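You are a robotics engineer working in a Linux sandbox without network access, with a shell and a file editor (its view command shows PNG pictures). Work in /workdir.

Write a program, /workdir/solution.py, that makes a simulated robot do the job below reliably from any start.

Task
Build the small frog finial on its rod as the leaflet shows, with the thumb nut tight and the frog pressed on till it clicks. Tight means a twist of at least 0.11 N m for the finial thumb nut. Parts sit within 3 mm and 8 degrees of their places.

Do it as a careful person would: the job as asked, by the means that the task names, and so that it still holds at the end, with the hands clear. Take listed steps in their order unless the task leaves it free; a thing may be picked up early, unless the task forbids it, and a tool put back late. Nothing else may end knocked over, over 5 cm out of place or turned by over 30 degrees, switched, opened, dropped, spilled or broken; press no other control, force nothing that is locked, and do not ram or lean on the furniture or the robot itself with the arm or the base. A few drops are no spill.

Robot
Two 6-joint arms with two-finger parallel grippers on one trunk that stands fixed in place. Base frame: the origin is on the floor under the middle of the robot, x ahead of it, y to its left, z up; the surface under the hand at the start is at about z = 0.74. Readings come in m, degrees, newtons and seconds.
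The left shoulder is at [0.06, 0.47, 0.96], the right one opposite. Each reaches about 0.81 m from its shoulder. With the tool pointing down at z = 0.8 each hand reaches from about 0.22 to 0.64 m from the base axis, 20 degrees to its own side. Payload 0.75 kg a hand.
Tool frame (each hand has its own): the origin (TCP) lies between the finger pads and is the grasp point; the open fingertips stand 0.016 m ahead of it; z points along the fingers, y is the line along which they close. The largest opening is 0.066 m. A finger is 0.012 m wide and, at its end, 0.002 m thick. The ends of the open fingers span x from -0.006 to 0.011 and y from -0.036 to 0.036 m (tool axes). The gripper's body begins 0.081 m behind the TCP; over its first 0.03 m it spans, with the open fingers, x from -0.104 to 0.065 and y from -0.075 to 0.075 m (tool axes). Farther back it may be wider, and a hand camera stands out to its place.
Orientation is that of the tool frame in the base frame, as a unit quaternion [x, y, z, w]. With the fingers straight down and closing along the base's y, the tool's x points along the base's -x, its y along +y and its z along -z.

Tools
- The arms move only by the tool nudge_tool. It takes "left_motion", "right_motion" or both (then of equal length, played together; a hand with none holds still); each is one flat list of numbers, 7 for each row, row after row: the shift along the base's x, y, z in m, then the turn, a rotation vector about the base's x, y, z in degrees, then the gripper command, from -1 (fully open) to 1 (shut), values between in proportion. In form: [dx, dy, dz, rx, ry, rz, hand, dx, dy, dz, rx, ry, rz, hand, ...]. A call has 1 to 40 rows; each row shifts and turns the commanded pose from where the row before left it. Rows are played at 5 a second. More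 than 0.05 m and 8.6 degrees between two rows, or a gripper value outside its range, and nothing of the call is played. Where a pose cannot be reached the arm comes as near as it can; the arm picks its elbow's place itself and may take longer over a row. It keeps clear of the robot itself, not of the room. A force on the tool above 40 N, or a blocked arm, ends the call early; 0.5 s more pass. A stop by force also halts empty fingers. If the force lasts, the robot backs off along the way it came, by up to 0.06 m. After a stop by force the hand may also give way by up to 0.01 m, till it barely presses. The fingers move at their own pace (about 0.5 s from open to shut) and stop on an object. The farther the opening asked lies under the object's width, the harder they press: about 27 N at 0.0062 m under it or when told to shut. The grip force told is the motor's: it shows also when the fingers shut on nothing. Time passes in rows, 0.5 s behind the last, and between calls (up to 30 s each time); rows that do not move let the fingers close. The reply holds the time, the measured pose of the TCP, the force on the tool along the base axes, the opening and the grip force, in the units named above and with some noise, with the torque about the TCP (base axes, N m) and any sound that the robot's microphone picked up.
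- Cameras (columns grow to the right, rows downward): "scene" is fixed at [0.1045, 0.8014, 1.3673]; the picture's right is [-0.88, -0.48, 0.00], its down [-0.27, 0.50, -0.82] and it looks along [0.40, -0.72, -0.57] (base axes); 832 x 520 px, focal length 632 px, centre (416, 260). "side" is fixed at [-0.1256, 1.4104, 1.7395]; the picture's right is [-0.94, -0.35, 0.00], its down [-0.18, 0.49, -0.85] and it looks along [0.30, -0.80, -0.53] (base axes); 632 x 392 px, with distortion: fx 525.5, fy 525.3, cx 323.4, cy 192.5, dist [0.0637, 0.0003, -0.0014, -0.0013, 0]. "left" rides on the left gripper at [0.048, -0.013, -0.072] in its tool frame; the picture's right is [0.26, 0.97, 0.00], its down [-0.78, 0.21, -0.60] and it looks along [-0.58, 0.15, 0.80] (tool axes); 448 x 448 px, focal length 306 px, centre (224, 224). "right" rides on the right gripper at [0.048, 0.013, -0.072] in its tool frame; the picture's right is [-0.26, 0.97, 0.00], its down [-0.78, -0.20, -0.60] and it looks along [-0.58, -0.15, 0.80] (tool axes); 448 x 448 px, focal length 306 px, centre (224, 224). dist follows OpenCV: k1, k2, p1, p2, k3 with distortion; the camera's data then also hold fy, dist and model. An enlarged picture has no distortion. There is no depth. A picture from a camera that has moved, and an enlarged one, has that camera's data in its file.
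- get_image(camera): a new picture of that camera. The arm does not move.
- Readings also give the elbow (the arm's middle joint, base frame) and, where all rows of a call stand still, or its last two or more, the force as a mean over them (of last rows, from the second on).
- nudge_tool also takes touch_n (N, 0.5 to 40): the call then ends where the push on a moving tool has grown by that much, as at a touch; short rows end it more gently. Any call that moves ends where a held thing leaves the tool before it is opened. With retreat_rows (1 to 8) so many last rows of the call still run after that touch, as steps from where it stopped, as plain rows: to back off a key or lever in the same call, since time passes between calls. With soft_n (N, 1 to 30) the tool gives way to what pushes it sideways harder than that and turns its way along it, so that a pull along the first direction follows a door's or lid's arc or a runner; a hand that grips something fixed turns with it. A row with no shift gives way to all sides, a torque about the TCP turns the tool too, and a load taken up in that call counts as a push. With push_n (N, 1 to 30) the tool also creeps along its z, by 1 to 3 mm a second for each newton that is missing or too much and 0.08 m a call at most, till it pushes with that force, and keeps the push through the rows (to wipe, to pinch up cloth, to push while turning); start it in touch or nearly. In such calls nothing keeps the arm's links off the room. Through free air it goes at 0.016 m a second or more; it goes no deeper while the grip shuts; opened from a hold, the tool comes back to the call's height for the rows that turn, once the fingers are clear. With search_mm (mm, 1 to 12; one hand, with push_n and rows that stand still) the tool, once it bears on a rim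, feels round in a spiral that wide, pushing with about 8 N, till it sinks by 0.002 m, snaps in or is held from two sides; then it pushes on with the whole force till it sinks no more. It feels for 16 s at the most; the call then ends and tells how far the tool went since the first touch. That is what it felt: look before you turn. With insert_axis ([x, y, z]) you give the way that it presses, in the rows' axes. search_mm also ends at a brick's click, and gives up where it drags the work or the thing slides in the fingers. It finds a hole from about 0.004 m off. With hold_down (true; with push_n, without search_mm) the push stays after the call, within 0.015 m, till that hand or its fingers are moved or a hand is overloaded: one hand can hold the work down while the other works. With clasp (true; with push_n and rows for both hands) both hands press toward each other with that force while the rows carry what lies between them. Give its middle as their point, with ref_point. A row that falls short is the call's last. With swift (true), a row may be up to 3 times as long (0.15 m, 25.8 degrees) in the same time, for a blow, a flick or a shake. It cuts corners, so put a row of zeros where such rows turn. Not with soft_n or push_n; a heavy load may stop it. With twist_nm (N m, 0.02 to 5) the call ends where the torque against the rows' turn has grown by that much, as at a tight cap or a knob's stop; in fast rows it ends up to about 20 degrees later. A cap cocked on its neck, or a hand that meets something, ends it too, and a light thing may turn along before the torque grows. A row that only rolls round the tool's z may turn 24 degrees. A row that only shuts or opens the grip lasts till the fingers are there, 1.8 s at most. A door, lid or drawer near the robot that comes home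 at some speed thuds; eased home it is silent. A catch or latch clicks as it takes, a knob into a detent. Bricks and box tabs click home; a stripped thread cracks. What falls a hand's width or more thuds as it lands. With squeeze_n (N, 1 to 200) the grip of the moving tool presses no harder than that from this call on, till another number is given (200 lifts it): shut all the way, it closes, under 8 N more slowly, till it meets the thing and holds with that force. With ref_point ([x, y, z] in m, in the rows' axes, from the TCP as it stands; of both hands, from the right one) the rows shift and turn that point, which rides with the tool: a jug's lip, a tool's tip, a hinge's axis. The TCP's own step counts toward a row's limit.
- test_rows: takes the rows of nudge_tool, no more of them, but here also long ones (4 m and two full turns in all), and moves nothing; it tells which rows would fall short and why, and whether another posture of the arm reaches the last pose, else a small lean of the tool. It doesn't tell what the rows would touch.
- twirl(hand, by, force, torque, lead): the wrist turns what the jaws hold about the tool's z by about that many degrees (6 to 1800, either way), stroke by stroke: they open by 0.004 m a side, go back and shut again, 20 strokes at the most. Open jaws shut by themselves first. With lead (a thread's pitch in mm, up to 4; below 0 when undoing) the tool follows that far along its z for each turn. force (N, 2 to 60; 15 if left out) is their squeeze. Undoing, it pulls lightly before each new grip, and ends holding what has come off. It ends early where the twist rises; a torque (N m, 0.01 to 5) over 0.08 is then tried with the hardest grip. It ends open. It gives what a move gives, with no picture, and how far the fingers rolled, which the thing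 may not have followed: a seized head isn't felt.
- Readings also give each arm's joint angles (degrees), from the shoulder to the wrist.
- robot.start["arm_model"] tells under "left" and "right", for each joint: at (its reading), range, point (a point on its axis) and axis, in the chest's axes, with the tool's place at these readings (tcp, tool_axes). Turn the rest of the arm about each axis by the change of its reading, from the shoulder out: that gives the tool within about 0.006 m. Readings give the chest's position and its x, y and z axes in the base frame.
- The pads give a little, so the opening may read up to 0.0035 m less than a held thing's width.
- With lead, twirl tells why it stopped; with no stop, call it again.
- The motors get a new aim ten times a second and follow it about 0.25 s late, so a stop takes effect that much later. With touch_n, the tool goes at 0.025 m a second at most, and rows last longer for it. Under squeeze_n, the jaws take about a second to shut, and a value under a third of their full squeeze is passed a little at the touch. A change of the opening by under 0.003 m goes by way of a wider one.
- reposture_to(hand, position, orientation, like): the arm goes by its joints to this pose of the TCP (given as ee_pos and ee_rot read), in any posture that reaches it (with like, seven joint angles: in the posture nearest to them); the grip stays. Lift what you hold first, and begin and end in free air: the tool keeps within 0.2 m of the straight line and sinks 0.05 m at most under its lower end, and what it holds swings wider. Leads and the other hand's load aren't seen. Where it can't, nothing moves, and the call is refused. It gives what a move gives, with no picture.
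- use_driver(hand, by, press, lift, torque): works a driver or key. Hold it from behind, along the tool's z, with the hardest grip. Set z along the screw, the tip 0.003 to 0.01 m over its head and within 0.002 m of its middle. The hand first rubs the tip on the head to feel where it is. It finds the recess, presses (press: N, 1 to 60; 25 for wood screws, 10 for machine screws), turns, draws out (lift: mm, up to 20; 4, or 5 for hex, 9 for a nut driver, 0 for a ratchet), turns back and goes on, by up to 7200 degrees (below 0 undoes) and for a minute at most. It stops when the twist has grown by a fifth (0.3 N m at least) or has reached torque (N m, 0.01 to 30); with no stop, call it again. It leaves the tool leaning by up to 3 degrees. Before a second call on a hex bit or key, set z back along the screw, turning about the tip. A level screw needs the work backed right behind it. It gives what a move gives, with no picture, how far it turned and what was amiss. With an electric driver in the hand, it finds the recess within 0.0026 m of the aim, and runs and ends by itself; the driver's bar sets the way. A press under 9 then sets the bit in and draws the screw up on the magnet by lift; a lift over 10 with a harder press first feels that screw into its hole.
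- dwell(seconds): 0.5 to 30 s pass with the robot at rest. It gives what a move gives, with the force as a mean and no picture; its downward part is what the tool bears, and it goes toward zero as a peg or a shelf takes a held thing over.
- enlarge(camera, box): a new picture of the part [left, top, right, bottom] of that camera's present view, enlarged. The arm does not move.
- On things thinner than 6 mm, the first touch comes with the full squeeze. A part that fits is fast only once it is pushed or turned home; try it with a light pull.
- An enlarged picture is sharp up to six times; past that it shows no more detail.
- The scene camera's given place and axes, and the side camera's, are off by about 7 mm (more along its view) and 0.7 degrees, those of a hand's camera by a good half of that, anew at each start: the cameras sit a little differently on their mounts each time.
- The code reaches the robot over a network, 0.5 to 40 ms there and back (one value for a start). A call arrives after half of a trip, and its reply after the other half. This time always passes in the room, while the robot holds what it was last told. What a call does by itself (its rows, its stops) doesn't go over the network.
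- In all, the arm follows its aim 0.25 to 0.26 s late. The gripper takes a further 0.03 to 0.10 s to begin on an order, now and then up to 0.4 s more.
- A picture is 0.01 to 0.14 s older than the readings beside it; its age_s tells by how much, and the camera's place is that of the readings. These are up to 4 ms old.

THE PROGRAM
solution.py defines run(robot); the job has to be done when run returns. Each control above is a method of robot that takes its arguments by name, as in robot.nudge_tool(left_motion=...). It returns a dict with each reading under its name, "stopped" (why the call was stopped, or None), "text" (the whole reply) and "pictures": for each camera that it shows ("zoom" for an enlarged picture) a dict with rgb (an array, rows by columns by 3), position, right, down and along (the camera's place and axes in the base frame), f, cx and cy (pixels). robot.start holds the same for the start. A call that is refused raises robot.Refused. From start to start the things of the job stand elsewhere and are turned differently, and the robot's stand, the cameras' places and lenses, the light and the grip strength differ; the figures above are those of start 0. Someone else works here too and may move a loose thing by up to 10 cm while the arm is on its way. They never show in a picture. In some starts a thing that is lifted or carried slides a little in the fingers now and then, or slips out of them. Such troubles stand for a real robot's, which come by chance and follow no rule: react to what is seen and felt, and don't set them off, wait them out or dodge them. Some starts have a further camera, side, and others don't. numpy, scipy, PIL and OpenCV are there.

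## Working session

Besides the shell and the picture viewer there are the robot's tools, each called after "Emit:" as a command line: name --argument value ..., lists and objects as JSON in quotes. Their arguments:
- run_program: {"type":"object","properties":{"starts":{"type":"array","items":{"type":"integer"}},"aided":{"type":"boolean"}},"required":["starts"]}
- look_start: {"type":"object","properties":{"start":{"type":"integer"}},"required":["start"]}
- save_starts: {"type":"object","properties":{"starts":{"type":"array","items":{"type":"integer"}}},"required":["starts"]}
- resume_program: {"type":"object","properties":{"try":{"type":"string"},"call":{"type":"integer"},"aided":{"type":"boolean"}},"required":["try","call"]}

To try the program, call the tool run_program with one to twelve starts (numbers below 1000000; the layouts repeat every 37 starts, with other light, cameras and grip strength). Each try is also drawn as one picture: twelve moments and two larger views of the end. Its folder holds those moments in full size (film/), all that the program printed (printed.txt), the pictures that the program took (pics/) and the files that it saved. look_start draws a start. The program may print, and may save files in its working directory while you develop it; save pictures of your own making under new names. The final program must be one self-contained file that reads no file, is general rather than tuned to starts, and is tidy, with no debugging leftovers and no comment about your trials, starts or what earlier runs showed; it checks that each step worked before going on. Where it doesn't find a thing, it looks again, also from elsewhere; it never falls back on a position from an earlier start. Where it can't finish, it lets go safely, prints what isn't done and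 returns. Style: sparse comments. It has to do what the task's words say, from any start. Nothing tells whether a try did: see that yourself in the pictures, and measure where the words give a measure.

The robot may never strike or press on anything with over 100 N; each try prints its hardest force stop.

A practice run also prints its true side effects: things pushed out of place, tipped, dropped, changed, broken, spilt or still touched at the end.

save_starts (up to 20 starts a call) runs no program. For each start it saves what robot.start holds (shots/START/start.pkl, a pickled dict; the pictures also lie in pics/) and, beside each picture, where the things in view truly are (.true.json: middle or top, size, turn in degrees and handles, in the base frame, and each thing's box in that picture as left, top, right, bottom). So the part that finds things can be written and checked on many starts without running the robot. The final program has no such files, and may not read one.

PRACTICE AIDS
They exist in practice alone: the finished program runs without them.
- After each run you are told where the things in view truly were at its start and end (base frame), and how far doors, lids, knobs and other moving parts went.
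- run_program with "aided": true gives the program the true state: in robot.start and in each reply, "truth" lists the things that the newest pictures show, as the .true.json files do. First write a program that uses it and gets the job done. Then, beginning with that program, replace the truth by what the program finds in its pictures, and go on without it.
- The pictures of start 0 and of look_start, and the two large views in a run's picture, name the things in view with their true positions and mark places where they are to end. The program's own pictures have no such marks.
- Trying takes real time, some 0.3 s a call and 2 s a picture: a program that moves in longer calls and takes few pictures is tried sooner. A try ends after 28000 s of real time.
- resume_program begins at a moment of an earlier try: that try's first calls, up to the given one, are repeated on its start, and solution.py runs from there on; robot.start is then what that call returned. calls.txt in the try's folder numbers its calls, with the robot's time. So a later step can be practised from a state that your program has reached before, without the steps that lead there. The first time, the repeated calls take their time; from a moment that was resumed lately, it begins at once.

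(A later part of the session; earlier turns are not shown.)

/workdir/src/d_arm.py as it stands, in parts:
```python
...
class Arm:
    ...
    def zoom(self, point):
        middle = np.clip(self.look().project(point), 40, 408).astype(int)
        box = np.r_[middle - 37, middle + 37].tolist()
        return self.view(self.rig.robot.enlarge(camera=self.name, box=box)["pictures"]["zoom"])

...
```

Emit:
run_program --starts '[20,21,22,23,24,25,26]'

```text
start 20: the program ran to its end; ended at 992 s after 594 calls; force stops 0; side effects: none; picture: runs/046_start20/film.png
truly, at the start (base frame, m): weighted finial foot middle [0.36, -0.009, 0.841], turned 10.0 degrees; plinth disc middle [0.382, -0.254, 0.755], turned 165.0 degrees; waisted spool middle [0.57, 0.196, 0.764], turned -153.0 degrees; bead ring middle [0.597, 0.098, 0.754], turned -73.0 degrees; flared cup middle [0.569, -0.083, 0.757], turned 82.0 degrees; finial ball middle [0.573, 0.015, 0.774], turned -63.0 degrees; neck collar middle [0.497, -0.144, 0.756], turned 149.0 degrees; lily pad middle [0.392, 0.18, 0.753], turned 94.0 degrees; finial thumb nut middle [0.555, 0.272, 0.754], turned 5.0 degrees; little frog middle [0.543, -0.289, 0.768], turned 157.0 degrees; finial project board middle [0.47, 0.015, 0.744], turned -90.0 degrees
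truly, at the end (base frame, m): weighted finial foot middle [0.361, -0.012, 0.841], turned 7.0 degrees; plinth disc middle [0.361, -0.011, 0.775], turned -171.0 degrees; waisted spool middle [0.36, -0.012, 0.796], turned -170.0 degrees; bead ring middle [0.36, -0.012, 0.816], turned -85.0 degrees; flared cup middle [0.36, -0.012, 0.829], turned 89.0 degrees; finial ball middle [0.36, -0.012, 0.862], turned -91.0 degrees; neck collar middle [0.36, -0.012, 0.894], turned 161.0 degrees; lily pad middle [0.361, -0.012, 0.916], turned 78.0 degrees; finial thumb nut middle [0.361, -0.012, 0.906], turned 178.0 degrees; little frog middle [0.361, -0.011, 0.941], turned 148.0 degrees
Attempt 1 with the waisted spool: the left arm was stopped on its way (stopped in row 7 (left hand): the held thing left the tool; the commanded pose is now the measured one).
Attempt 1 with the finial ball: the finial ball is not in the hand.
The finial is built, with the thumb nut tight and the frog clicked on.
calls 461 time 991.5 cpu 71 real 917

start 21: the program ran to its end; ended at 1097 s after 719 calls; force stops 0; side effects: none; picture: runs/046_start21/film.png
truly, at the start (base frame, m): weighted finial foot middle [0.519, 0.095, 0.841], turned 113.0 degrees; plinth disc middle [0.334, -0.057, 0.755], turned -97.0 degrees; waisted spool middle [0.403, 0.12, 0.764], turned 55.0 degrees; bead ring middle [0.452, 0.395, 0.754], turned 161.0 degrees; flared cup middle [0.514, -0.14, 0.757], turned 1.0 degrees; finial ball middle [0.571, 0.31, 0.774], turned -174.0 degrees; neck collar middle [0.507, -0.037, 0.756], turned 38.0 degrees; lily pad middle [0.382, 0.461, 0.753], turned 93.0 degrees; finial thumb nut middle [0.333, 0.14, 0.754], turned -136.0 degrees; little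 frog middle [0.306, -0.137, 0.768], turned -73.0 degrees; finial project board middle [0.468, 0.14, 0.744], turned -90.0 degrees
truly, at the end (base frame, m): weighted finial foot middle [0.514, 0.093, 0.841], turned 107.0 degrees; plinth disc middle [0.514, 0.093, 0.775], turned -83.0 degrees; waisted spool middle [0.514, 0.093, 0.796], turned 59.0 degrees; bead ring middle [0.514, 0.093, 0.816], turned 126.0 degrees; flared cup middle [0.514, 0.094, 0.829], turned 31.0 degrees; finial ball middle [0.514, 0.093, 0.862], turned 154.0 degrees; neck collar middle [0.514, 0.093, 0.894], turned -96.0 degrees; lily pad middle [0.514, 0.092, 0.916], turned -4.0 degrees; finial thumb nut middle [0.514, 0.093, 0.906], turned -148.0 degrees; little frog middle [0.515, 0.092, 0.941], turned 51.0 degrees
Attempt 1 with the neck collar: the neck collar is not in the hand.
The finial is built, with the thumb nut tight and the frog clicked on.
calls 586 time 1097.0 cpu 68 real 1151

start 22: the program ran to its end; ended at 1313 s after 924 calls; force stops 0; side effects: none; picture: runs/046_start22/film.png
truly, at the start (base frame, m): weighted finial foot middle [0.627, -0.119, 0.841], turned 106.0 degrees; plinth disc middle [0.453, -0.056, 0.755], turned 25.0 degrees; waisted spool middle [0.565, -0.001, 0.764], turned -104.0 degrees; bead ring middle [0.633, 0.124, 0.754], turned 78.0 degrees; flared cup middle [0.397, -0.252, 0.757], turned 176.0 degrees; finial ball middle [0.534, 0.222, 0.774], turned 113.0 degrees; neck collar middle [0.469, -0.325, 0.756], turned -72.0 degrees; lily pad middle [0.445, 0.123, 0.753], turned -126.0 degrees; finial thumb nut middle [0.517, 0.156, 0.754], turned -92.0 degrees; little frog middle [0.37, -0.073, 0.768],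 turned 85.0 degrees; finial project board middle [0.52, -0.085, 0.744], turned -90.0 degrees
truly, at the end (base frame, m): weighted finial foot middle [0.629, -0.117, 0.841], turned 105.0 degrees; plinth disc middle [0.629, -0.117, 0.775], turned -66.0 degrees; waisted spool middle [0.629, -0.117, 0.796], turned -113.0 degrees; bead ring middle [0.628, -0.117, 0.816], turned -6.0 degrees; flared cup middle [0.628, -0.117, 0.829], turned -53.0 degrees; finial ball middle [0.628, -0.117, 0.862], turned 118.0 degrees; neck collar middle [0.629, -0.116, 0.894], turned 172.0 degrees; lily pad middle [0.628, -0.118, 0.916], turned -159.0 degrees; finial thumb nut middle [0.629, -0.117, 0.906], turned -146.0 degrees; little frog middle [0.63, -0.117, 0.941], turned 122.0 degrees
Attempt 1 with the waisted spool: the waisted spool is not in the hand.
The finial is built, with the thumb nut tight and the frog clicked on.
calls 790 time 1313.2 cpu 56 real 1461

start 23: the program ran to its end; ended at 1033 s after 693 calls; force stops 0; side effects: none; picture: runs/046_start23/film.png
truly, at the start (base frame, m): weighted finial foot middle [0.559, 0.115, 0.841], turned -170.0 degrees; plinth disc middle [0.469, -0.155, 0.755], turned 20.0 degrees; waisted spool middle [0.598, 0.271, 0.764], turned 101.0 degrees; bead ring middle [0.323, 0.243, 0.754], turned 91.0 degrees; flared cup middle [0.554, -0.066, 0.757], turned 74.0 degrees; finial ball middle [0.443, 0.273, 0.774], turned -1.0 degrees; neck collar middle [0.367, -0.124, 0.756], turned -116.0 degrees; lily pad middle [0.363, 0.479, 0.753], turned 20.0 degrees; finial thumb nut middle [0.303, 0.178, 0.754], turned 10.0 degrees; little frog middle [0.403, 0.077, 0.768], turned 118.0 degrees; finial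 project board middle [0.456, 0.169, 0.744], turned -89.0 degrees; finial leaflet middle [0.769, 0.093, 0.873], turned -90.0 degrees
truly, at the end (base frame, m): weighted finial foot middle [0.553, 0.111, 0.841], turned 179.0 degrees; plinth disc middle [0.553, 0.111, 0.775], turned 59.0 degrees; waisted spool middle [0.553, 0.111, 0.796], turned 72.0 degrees; bead ring middle [0.553, 0.111, 0.816], turned 143.0 degrees; flared cup middle [0.553, 0.111, 0.829], turned 114.0 degrees; finial ball middle [0.553, 0.111, 0.862], turned 5.0 degrees; neck collar middle [0.553, 0.111, 0.894], turned -104.0 degrees; lily pad middle [0.553, 0.112, 0.916], turned 117.0 degrees; finial thumb nut middle [0.553, 0.111, 0.906], turned 32.0 degrees; little frog middle [0.554, 0.11, 0.941], turned 55.0 degrees; finial project board middle [0.456, 0.169, 0.744], turned -89.0 degrees
Attempt 1 with the frog: the frog is not seen where it was.
The finial is built, with the thumb nut tight and the frog clicked on.
calls 562 time 1032.7 cpu 54 real 1042

start 24: the program ran to its end; ended at 810 s after 587 calls; force stops 0; side effects: none; picture: runs/046_start24/film.png
truly, at the start (base frame, m): weighted finial foot middle [0.554, -0.189, 0.841], turned -42.0 degrees; plinth disc middle [0.351, -0.415, 0.755], turned -70.0 degrees; waisted spool middle [0.419, 0.094, 0.764], turned -67.0 degrees; bead ring middle [0.3, -0.119, 0.754], turned -23.0 degrees; flared cup middle [0.571, -0.375, 0.757], turned -171.0 degrees; finial ball middle [0.326, 0.136, 0.774], turned 109.0 degrees; neck collar middle [0.491, 0.039, 0.756], turned -96.0 degrees; lily pad middle [0.521, 0.127, 0.753], turned 32.0 degrees; finial thumb nut middle [0.412, 0.173, 0.754], turned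 69.0 degrees; little frog middle [0.447, -0.372, 0.768], turned 46.0 degrees; finial project board middle [0.46, -0.141, 0.744], turned -91.0 degrees; finial leaflet middle [0.771, -0.17, 0.873], turned -90.0 degrees
truly, at the end (base frame, m): weighted finial foot middle [0.555, -0.189, 0.841], turned -43.0 degrees; plinth disc middle [0.555, -0.189, 0.775], turned -8.0 degrees; waisted spool middle [0.555, -0.189, 0.796], turned -97.0 degrees; bead ring middle [0.555, -0.189, 0.816], turned -51.0 degrees; flared cup middle [0.555, -0.189, 0.829], turned -152.0 degrees; finial ball middle [0.555, -0.189, 0.862], turned 67.0 degrees; neck collar middle [0.555, -0.189, 0.894], turned -147.0 degrees; lily pad middle [0.555, -0.189, 0.916], turned -22.0 degrees; finial thumb nut middle [0.555, -0.189, 0.906], turned -11.0 degrees; little frog middle [0.556, -0.189, 0.941], turned 119.0 degrees
The finial is built, with the thumb nut tight and the frog clicked on.
calls 486 time 809.9 cpu 30 real 788

start 25: the program ran to its end; ended at 671 s after 443 calls; force stops 0; side effects: none; picture: runs/046_start25/film.png
truly, at the start (base frame, m): weighted finial foot middle [0.339, -0.029, 0.841], turned -174.0 degrees; plinth disc middle [0.536, -0.049, 0.755], turned -71.0 degrees; waisted spool middle [0.447, -0.076, 0.764], turned -160.0 degrees; bead ring middle [0.456, 0.163, 0.754], turned -102.0 degrees; flared cup middle [0.374, -0.242, 0.757], turned -137.0 degrees; finial ball middle [0.551, 0.079, 0.774], turned 52.0 degrees; neck collar middle [0.378, 0.194, 0.756], turned -162.0 degrees; lily pad middle [0.541, 0.254, 0.753], turned -107.0 degrees; finial thumb nut middle [0.335, 0.068, 0.754], turned 82.0 degrees; little frog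 middle [0.289, -0.236, 0.768], turned 94.0 degrees; finial project board middle [0.42, 0.015, 0.744], turned -90.0 degrees
truly, at the end (base frame, m): weighted finial foot middle [0.339, -0.029, 0.841], turned -175.0 degrees; plinth disc middle [0.339, -0.029, 0.775], turned -55.0 degrees; waisted spool middle [0.339, -0.029, 0.796], turned -149.0 degrees; bead ring middle [0.339, -0.029, 0.816], turned -128.0 degrees; flared cup middle [0.339, -0.03, 0.829], turned -118.0 degrees; finial ball middle [0.338, -0.03, 0.862], turned 27.0 degrees; neck collar middle [0.338, -0.03, 0.894], turned 175.0 degrees; lily pad middle [0.339, -0.029, 0.916], turned -143.0 degrees; finial thumb nut middle [0.339, -0.029, 0.906], turned 42.0 degrees; little frog middle [0.34, -0.028, 0.941], turned 148.0 degrees
The finial is built, with the thumb nut tight and the frog clicked on.
calls 355 time 670.8 cpu 27 real 658

start 26: the program ran to its end; ended at 1340 s after 948 calls; force stops 0; side effects: none; picture: runs/046_start26/film.png
truly, at the start (base frame, m): weighted finial foot middle [0.566, -0.066, 0.841], turned -54.0 degrees; plinth disc middle [0.418, -0.374, 0.755], turned 7.0 degrees; waisted spool middle [0.531, 0.235, 0.764], turned 105.0 degrees; bead ring middle [0.397, 0.174, 0.754], turned 42.0 degrees; flared cup middle [0.523, -0.326, 0.757], turned -121.0 degrees; finial ball middle [0.439, -0.09, 0.774], turned 148.0 degrees; neck collar middle [0.461, -0.19, 0.756], turned 115.0 degrees; lily pad middle [0.582, 0.077, 0.753], turned -100.0 degrees; finial thumb nut middle [0.675, -0.195, 0.754], turned -72.0 degrees; little frog middle [0.348, -0.203, 0.768], turned 179.0 degrees; finial project board middle [0.52, -0.085,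 0.744], turned -90.0 degrees
truly, at the end (base frame, m): weighted finial foot middle [0.57, -0.069, 0.841], turned -59.0 degrees; plinth disc middle [0.57, -0.068, 0.775], turned -115.0 degrees; waisted spool middle [0.569, -0.069, 0.796], turned 53.0 degrees; bead ring middle [0.569, -0.069, 0.816], turned 2.0 degrees; flared cup middle [0.569, -0.069, 0.829], turned -127.0 degrees; finial ball middle [0.569, -0.069, 0.862], turned 160.0 degrees; neck collar middle [0.569, -0.068, 0.894], turned 2.0 degrees; lily pad middle [0.57, -0.069, 0.916], turned -133.0 degrees; finial thumb nut middle [0.57, -0.069, 0.906], turned -95.0 degrees; little frog middle [0.569, -0.069, 0.941], turned -52.0 degrees
Attempt 1 with the flared cup: the flared cup is not seen where it was.
The finial is built, with the thumb nut tight and the frog clicked on.
calls 817 time 1340.0 cpu 60 real 1444
```

View /workdir/runs/046_start20/film.png

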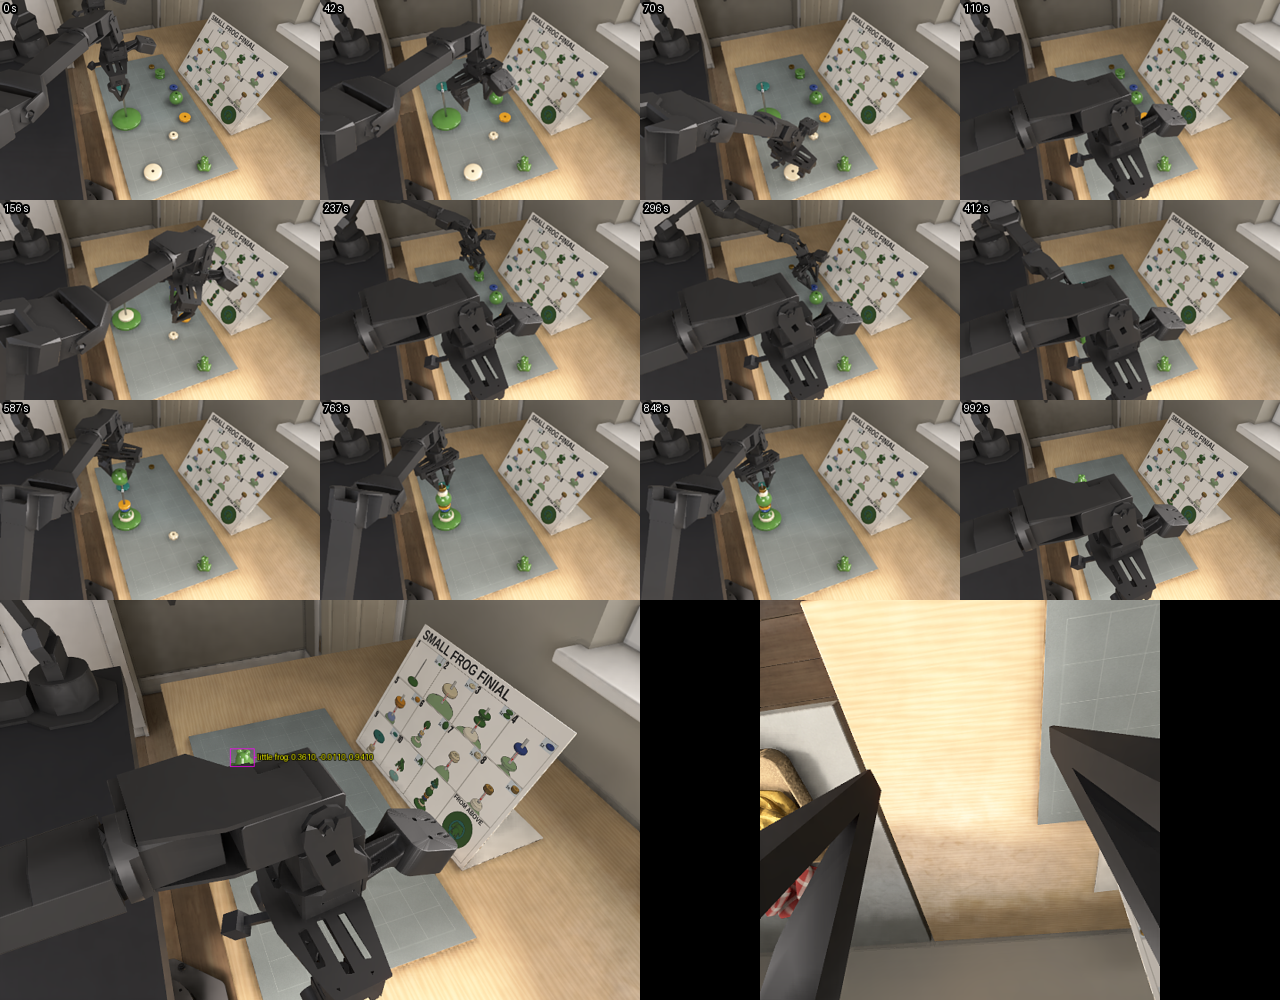

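```bash
cd /workdir; cp solution.py tmp/sol_046.py; for s in 20 21 22 23 24 25 26; do echo == $s; awk '/tighten/{f=1} f&&/twist/{printf "%s ", $4} /rise_on_rod/{f=0}' runs/046_start$s/log.txt; echo; grep -i "REPLY" runs/046_start$s/log.txt | grep -i -E "heard|crack|thud" | cut -c1-200; grep -E "\-> rise_on_rod" runs/046_start$s/log.txt | awk '{printf "%s ", $5}'; echo; done; ls runs/046_start20; ls runs/046_start20/film; cat runs/046_start20/printed.txt | tail -5
```

```text
== 20
0.063 0.128 0.046 0.194 0.242 0.239 
 451   973.3    REPLY nudge_tool None ['heard: snap']
-0.0003 -0.0004 -0.0005 -0.0005 -0.0006 -0.0009 0.0073 -0.0003 -0.0004 0.0013 
== 21
0.053 -0.011 0.03 -0.01 -0.023 -0.02 0.062 -0.012 -0.009 0.023 0.04 -0.033 0.06 0.034 0.111 -0.016 0.034 0.052 0.051 0.017 0.003 0.002 0.014 0.023 0.017 0.024 -0.017 0.021 -0.002 0.091 0.044 0.015 0.035 0.028 0.025 0.052 0.031 -0.028 0.022 0.041 0.059 0.005 0.034 -0.009 0.018 -0.008 0.015 -0.017 0.016 0.055 0.076 0.026 0.018 0.024 0.017 0.003 -0.001 -0.026 -0.018 -0.033 0.036 -0.013 -0.015 0.044 0.071 0.009 0.093 0.084 0.076 0.052 0.163 0.167 0.067 0.159 0.184 0.283 
 576  1079.0    REPLY nudge_tool None ['heard: snap']
0.0002 -0.0012 0.0001 -0.0006 -0.0004 -0.0009 0.0073 -0.0003 -0.0003 0.0015 
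== 22
0.041 -0.024 0.033 0.031 0.043 0.085 0.035 0.042 0.014 0.044 0.075 0.071 0.07 0.051 0.034 0.01 0.049 0.04 0.034 0.046 0.001 0.037 0.032 0.08 0.034 0.011 0.029 -0.012 0.042 0.05 0.031 -0.005 0.026 0.077 0.086 -0.002 0.019 -0.008 -0.011 0.038 -0.004 0.05 -0.028 0.009 0.053 0.014 0.016 0.085 0.042 0.056 0.074 0.141 0.212 0.189 
 780  1296.7    REPLY nudge_tool None ['heard: snap']
0.0002 -0.0008 -0.0001 -0.0008 -0.0005 -0.0008 0.0072 -0.0004 -0.0007 0.0011 
== 23
0.054 0.018 0.067 0.117 0.182 0.17 0.111 0.121 0.165 0.195 0.118 0.172 0.137 0.121 0.04 0.181 0.271 
 552  1015.7    REPLY nudge_tool None ['heard: snap']
-0.0007 -0.0008 -0.0006 0.0003 -0.0007 -0.0001 0.0074 -0.0002 -0.0003 0.0015 
== 24
-0.014 0.026 0.017 0.038 0.009 0.062 0.005 0.048 0.003 0.031 -0.011 0.02 -0.014 0.027 -0.013 -0.003 0.03 0.03 -0.001 0.023 0.03 -0.011 0.008 0.072 0.041 -0.002 0.001 0.042 0.0 0.038 0.004 0.012 0.038 -0.002 0.049 0.011 -0.009 0.006 -0.01 0.036 0.082 0.036 0.063 0.095 0.122 0.138 0.152 0.135 0.173 0.146 0.164 0.113 -0.018 0.158 0.196 0.213 0.304 
 476   793.0    REPLY nudge_tool None ['heard: snap']
-0.0004 -0.0008 -0.001 -0.0008 -0.0009 -0.0007 0.0072 -0.0003 -0.0009 0.0014 
== 25
0.11 0.121 0.172 0.201 0.181 0.211 
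 345   652.1    REPLY nudge_tool None ['heard: snap']
0.0 -0.0007 -0.0009 -0.0007 -0.0012 -0.0006 0.0074 -0.0003 -0.0008 0.0012 
== 26
0.016 -0.082 -0.051 -0.088 -0.007 -0.088 0.026 0.055 -0.031 -0.015 -0.063 -0.012 -0.043 0.007 -0.069 -0.014 -0.097 -0.019 0.017 0.064 -0.079 -0.012 -0.033 0.043 0.053 0.012 -0.041 -0.096 -0.032 0.013 0.091 0.024 -0.004 0.01 -0.022 -0.092 0.036 -0.006 -0.0 -0.003 -0.054 -0.021 0.021 0.011 0.024 -0.048 -0.073 0.015 0.039 -0.007 -0.091 -0.095 -0.063 -0.101 -0.051 0.001 0.0 -0.026 -0.101 -0.002 0.017 0.011 -0.095 -0.072 -0.006 -0.031 0.038 0.027 -0.016 0.045 -0.061 0.009 0.044 0.035 -0.082 0.006 -0.093 -0.014 0.07 0.018 0.024 0.009 0.027 0.088 0.018 0.077 0.076 0.033 0.102 0.101 0.17 0.186 0.248 
 807  1322.4    REPLY nudge_tool None ['heard: snap']
0.0006 -0.0004 -0.0 0.0001 -0.0003 -0.0004 0.0073 -0.0001 -0.0007 0.0006 
calls.txt
film
film.png
keep.pkl
log.txt
mount_ball.pkl
mount_collar.pkl
mount_cup.pkl
mount_disc.pkl
mount_frog.pkl
mount_nut.pkl
mount_pad.pkl
mount_ring.pkl
mount_spool.pkl
pics
printed.txt
solution.py
00_0s.png
01_42s.png
02_70s.png
03_110s.png
04_156s.png
05_237s.png
06_296s.png
07_412s.png
08_587s.png
09_763s.png
10_848s.png
11_992s.png
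Attempt 1 with the waisted spool: the left arm was stopped on its way (stopped in row 7 (left hand): the held thing left the tool; the commanded pose is now the measured one).
Attempt 1 with the finial ball: the finial ball is not in the hand.
The finial is built, with the thumb nut tight and the frog clicked on.
calls 461 time 991.5 cpu 71 real 917
```

```bash
cd /workdir && cat > tmp/fin.py <<'E'
import sys,pickle,cv2,numpy as np
ims=[]
for r in sys.argv[1:]:
    import glob
    f=sorted(glob.glob(r+'/pics/*.png'))[-1]
    im=cv2.imread(f); im=cv2.resize(im,(400,400)); cv2.putText(im,r.split('_')[-1],(5,20),0,0.7,(0,0,255),2); ims.append(im)
while len(ims)%4: ims.append(np.zeros_like(ims[0]))
cv2.imwrite('tmp/a.png',np.vstack([np.hstack(ims[i:i+4]) for i in range(0,len(ims),4)]))
E
ls runs/046_start20/pics | tail -3; python3 tmp/fin.py runs/046_start2?; ls tmp/*.png | head -50; ls runs | head -12
```

```text
632_right.png
641_right.json
641_right.png
tmp/a.png
tmp/b.png
tmp/sc0.png
tmp/sc12.png
tmp/sc16.png
tmp/sc4.png
tmp/sc8.png
002_start0
003_start0
004_start8
005_start15
006_start8
007_start15
008_start10
009_start3
010_start3
011_start2
012_start2
013_start0
```

View /workdir/tmp/a.png

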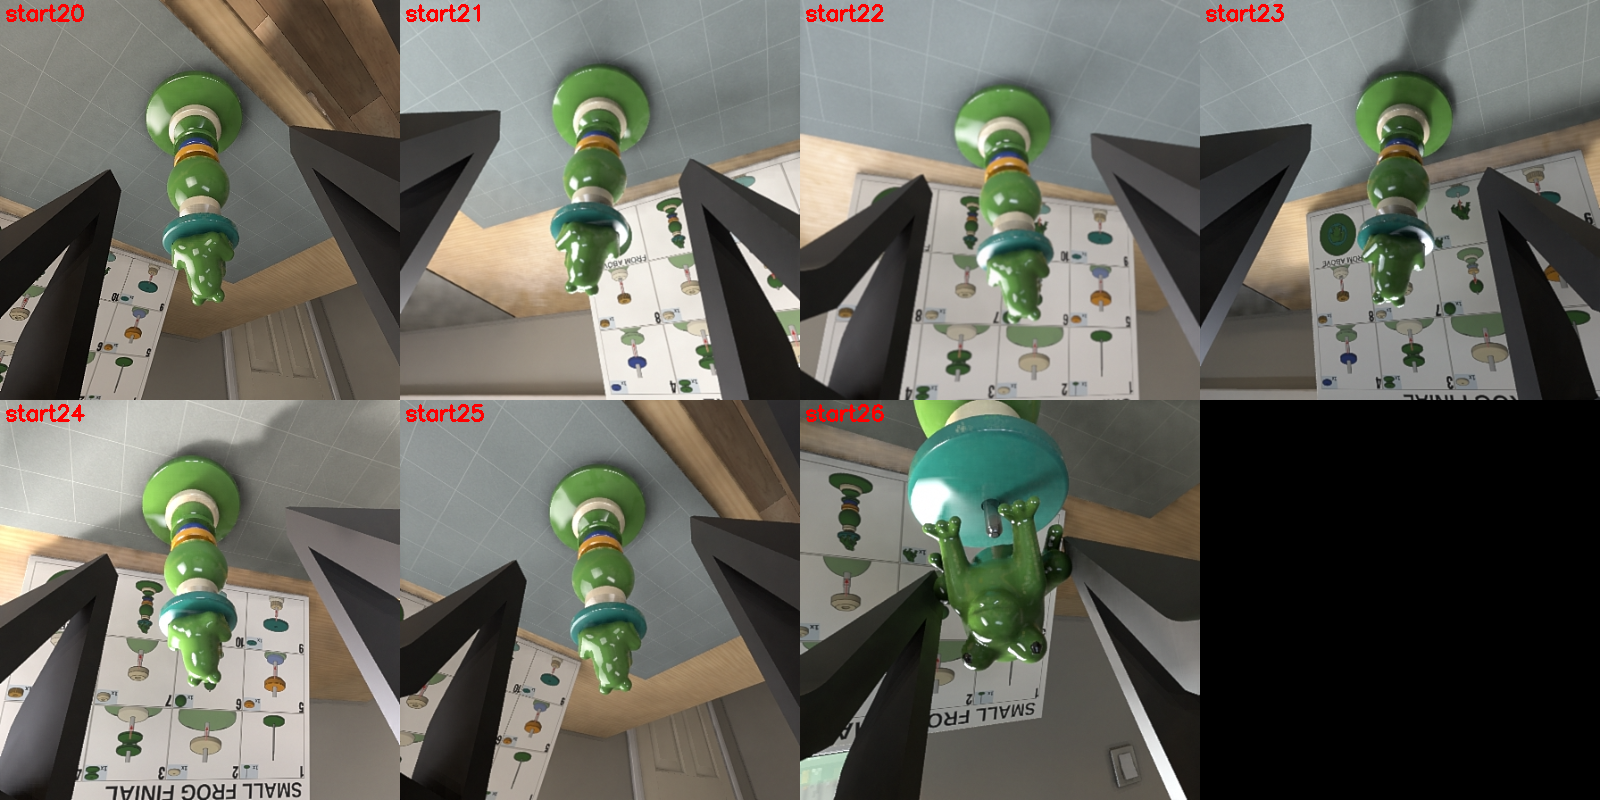

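```bash
cd /workdir && ls runs/002_start0/pics runs/003_start0/pics runs/004_start8/pics runs/005_start15/pics | grep -v json | head -70; cat src/f_parts.py | head -80
```

```text
runs/002_start0/pics:
000_left.png
000_right.png
000_scene.png
000_side.png
001_zoom.png
002_zoom.png
003_zoom.png
004_zoom.png
005_zoom.png
006_zoom.png
007_zoom.png
008_zoom.png
009_zoom.png

runs/003_start0/pics:
000_left.png
000_right.png
000_scene.png
000_side.png
004_left.png
048_left.png
050_left.png
052_left.png
055_left.png
057_left.png
059_left.png
060_zoom.png

runs/004_start8/pics:
000_left.png
000_right.png
000_scene.png
000_side.png
005_right.png
006_zoom.png
008_right.png
009_zoom.png
017_left.png
018_zoom.png
020_left.png
021_zoom.png
029_left.png
030_zoom.png
032_left.png
033_zoom.png
040_right.png
041_zoom.png
044_right.png
045_zoom.png
052_left.png
053_zoom.png
055_left.png
056_zoom.png
064_right.png

runs/005_start15/pics:
000_left.png
000_right.png
000_scene.png
000_side.png
004_left.png
006_left.png
009_left.png
011_left.png
013_left.png
016_left.png
018_left.png
021_left.png
024_left.png


ANGLES = np.linspace(0, 2 * np.pi, 72, endpoint=False)


def ring(radius, z):
    return np.c_[radius * np.cos(ANGLES), radius * np.sin(ANGLES), np.full(len(ANGLES), z)]


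def within(polygon, uv):
    """How far the points lie inside a convex polygon (below zero: outside)."""
    edge = unit(np.roll(polygon, -1, 0) - polygon)
    depth = edge[:, 0] * (uv[:, None, 1] - polygon[:, 1]) - edge[:, 1] * (uv[:, None, 0] - polygon[:, 0])
    return depth.min(1)


def hull(uv):
    return cv2.convexHull(uv.astype(np.float32), returnPoints=False)[:, 0]


def finger_polygons(view):
    if not hasattr(view, "fingers"):
        view.fingers = []
        for side in (1, -1):
            uv = view.project(np.vstack([finger_corners(view.gap, side, b) for b in (0, 0.06)]), view.arm.eye)
            view.fingers.append(uv[hull(uv)])
    return view.fingers


def in_sight(view, uv, margin=2.0):
    seen = view.inside(uv, margin + 1)
    for polygon in finger_polygons(view) + view.covers:
        seen &= within(polygon, uv) < -margin * view.f / 306
    return seen


def shadow(shape, T, view):
    uv = view.project(apply(T, shape.cloud))
    return uv[hull(uv)]


class Turned:
    """A turned part, in mm: its bore's radius at bottom and top, and convex pieces as lists of (radius, height)."""

    def __init__(self, name, colour, bore, *pieces):
        self.name, self.colour, self.bore = name, colour, np.broadcast_to(bore, 2) / 1000
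        pieces = [np.array(piece) / 1000 for piece in pieces]
        self.radius, self.height = np.vstack(pieces).max(0)
        self.pieces = [np.vstack([ring(*rz) for rz in piece]) for piece in pieces]
        self.cloud, self.middle = np.vstack(self.pieces), self.height / 2 * UP

    def outline(self, T, view, count=100):
        """Points on the silhouette, in the part's frame, and their outward normals in the picture."""
        polygons, found = [], []
        for piece in self.pieces:
            uv = view.project(apply(T, piece))
            corners = hull(uv)
            polygons.append(uv[corners])
            corners = np.r_[corners, corners[0]]
            way = np.r_[0, np.cumsum(norm(np.diff(uv[corners], axis=0), axis=1))]
            at = (np.arange(count) + 0.5) / count * way[-1]
            points = np.array([np.interp(at, way, piece[corners, k]) for k in range(3)]).T
            uv = view.project(apply(T, points))
            found.append((points, unit(np.roll(uv, -1, 0) - np.roll(uv, 1, 0)) @ [[0, -1], [1, 0]], uv))
        for k, (points, normals, uv) in enumerate(found):
            free = np.all([within(p, uv) < 0 for j, p in enumerate(polygons) if j != k] + [np.ones(count, bool)], 0)
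            found[k] = points[free], normals[free]
        return tuple(np.vstack(column) for column in zip(*found))

    def mouth(self, T, view):
        """Points round the end of the bore that faces the camera, if one does."""
        camera = apply(inv(T), view.T[:3, 3])
        radius, end = (self.bore[1], self.height) if camera[2] > 0 else (self.bore[0], 0)
        return ring(radius, end)[::2] if radius and abs(unit(camera - end * UP)[2]) > 0.3 else np.zeros((0, 3))

    def rim(self, T, view):
        points = self.mouth(T, view)
        uv = view.project(apply(T, points))
        return points, unit(np.roll(uv, -1, 0) - np.roll(uv, 1, 0)) @ [[0, -1], [1, 0]]
```

```bash
cd /workdir && python3 - <<'E'
import cv2,numpy as np,glob
fs=sorted(glob.glob('runs/002_start0/pics/*zoom.png'))
ims=[cv2.resize(cv2.imread(f),(500,400)) for f in fs]
print([cv2.imread(f).shape for f in fs])
cv2.imwrite('tmp/a.png',np.vstack([np.hstack(ims[i:i+3]) for i in range(0,9,3)]))
E
```

```text
[(520, 832, 3), (520, 832, 3), (520, 832, 3), (520, 832, 3), (520, 832, 3), (520, 832, 3), (520, 832, 3), (520, 832, 3), (520, 832, 3)]
```

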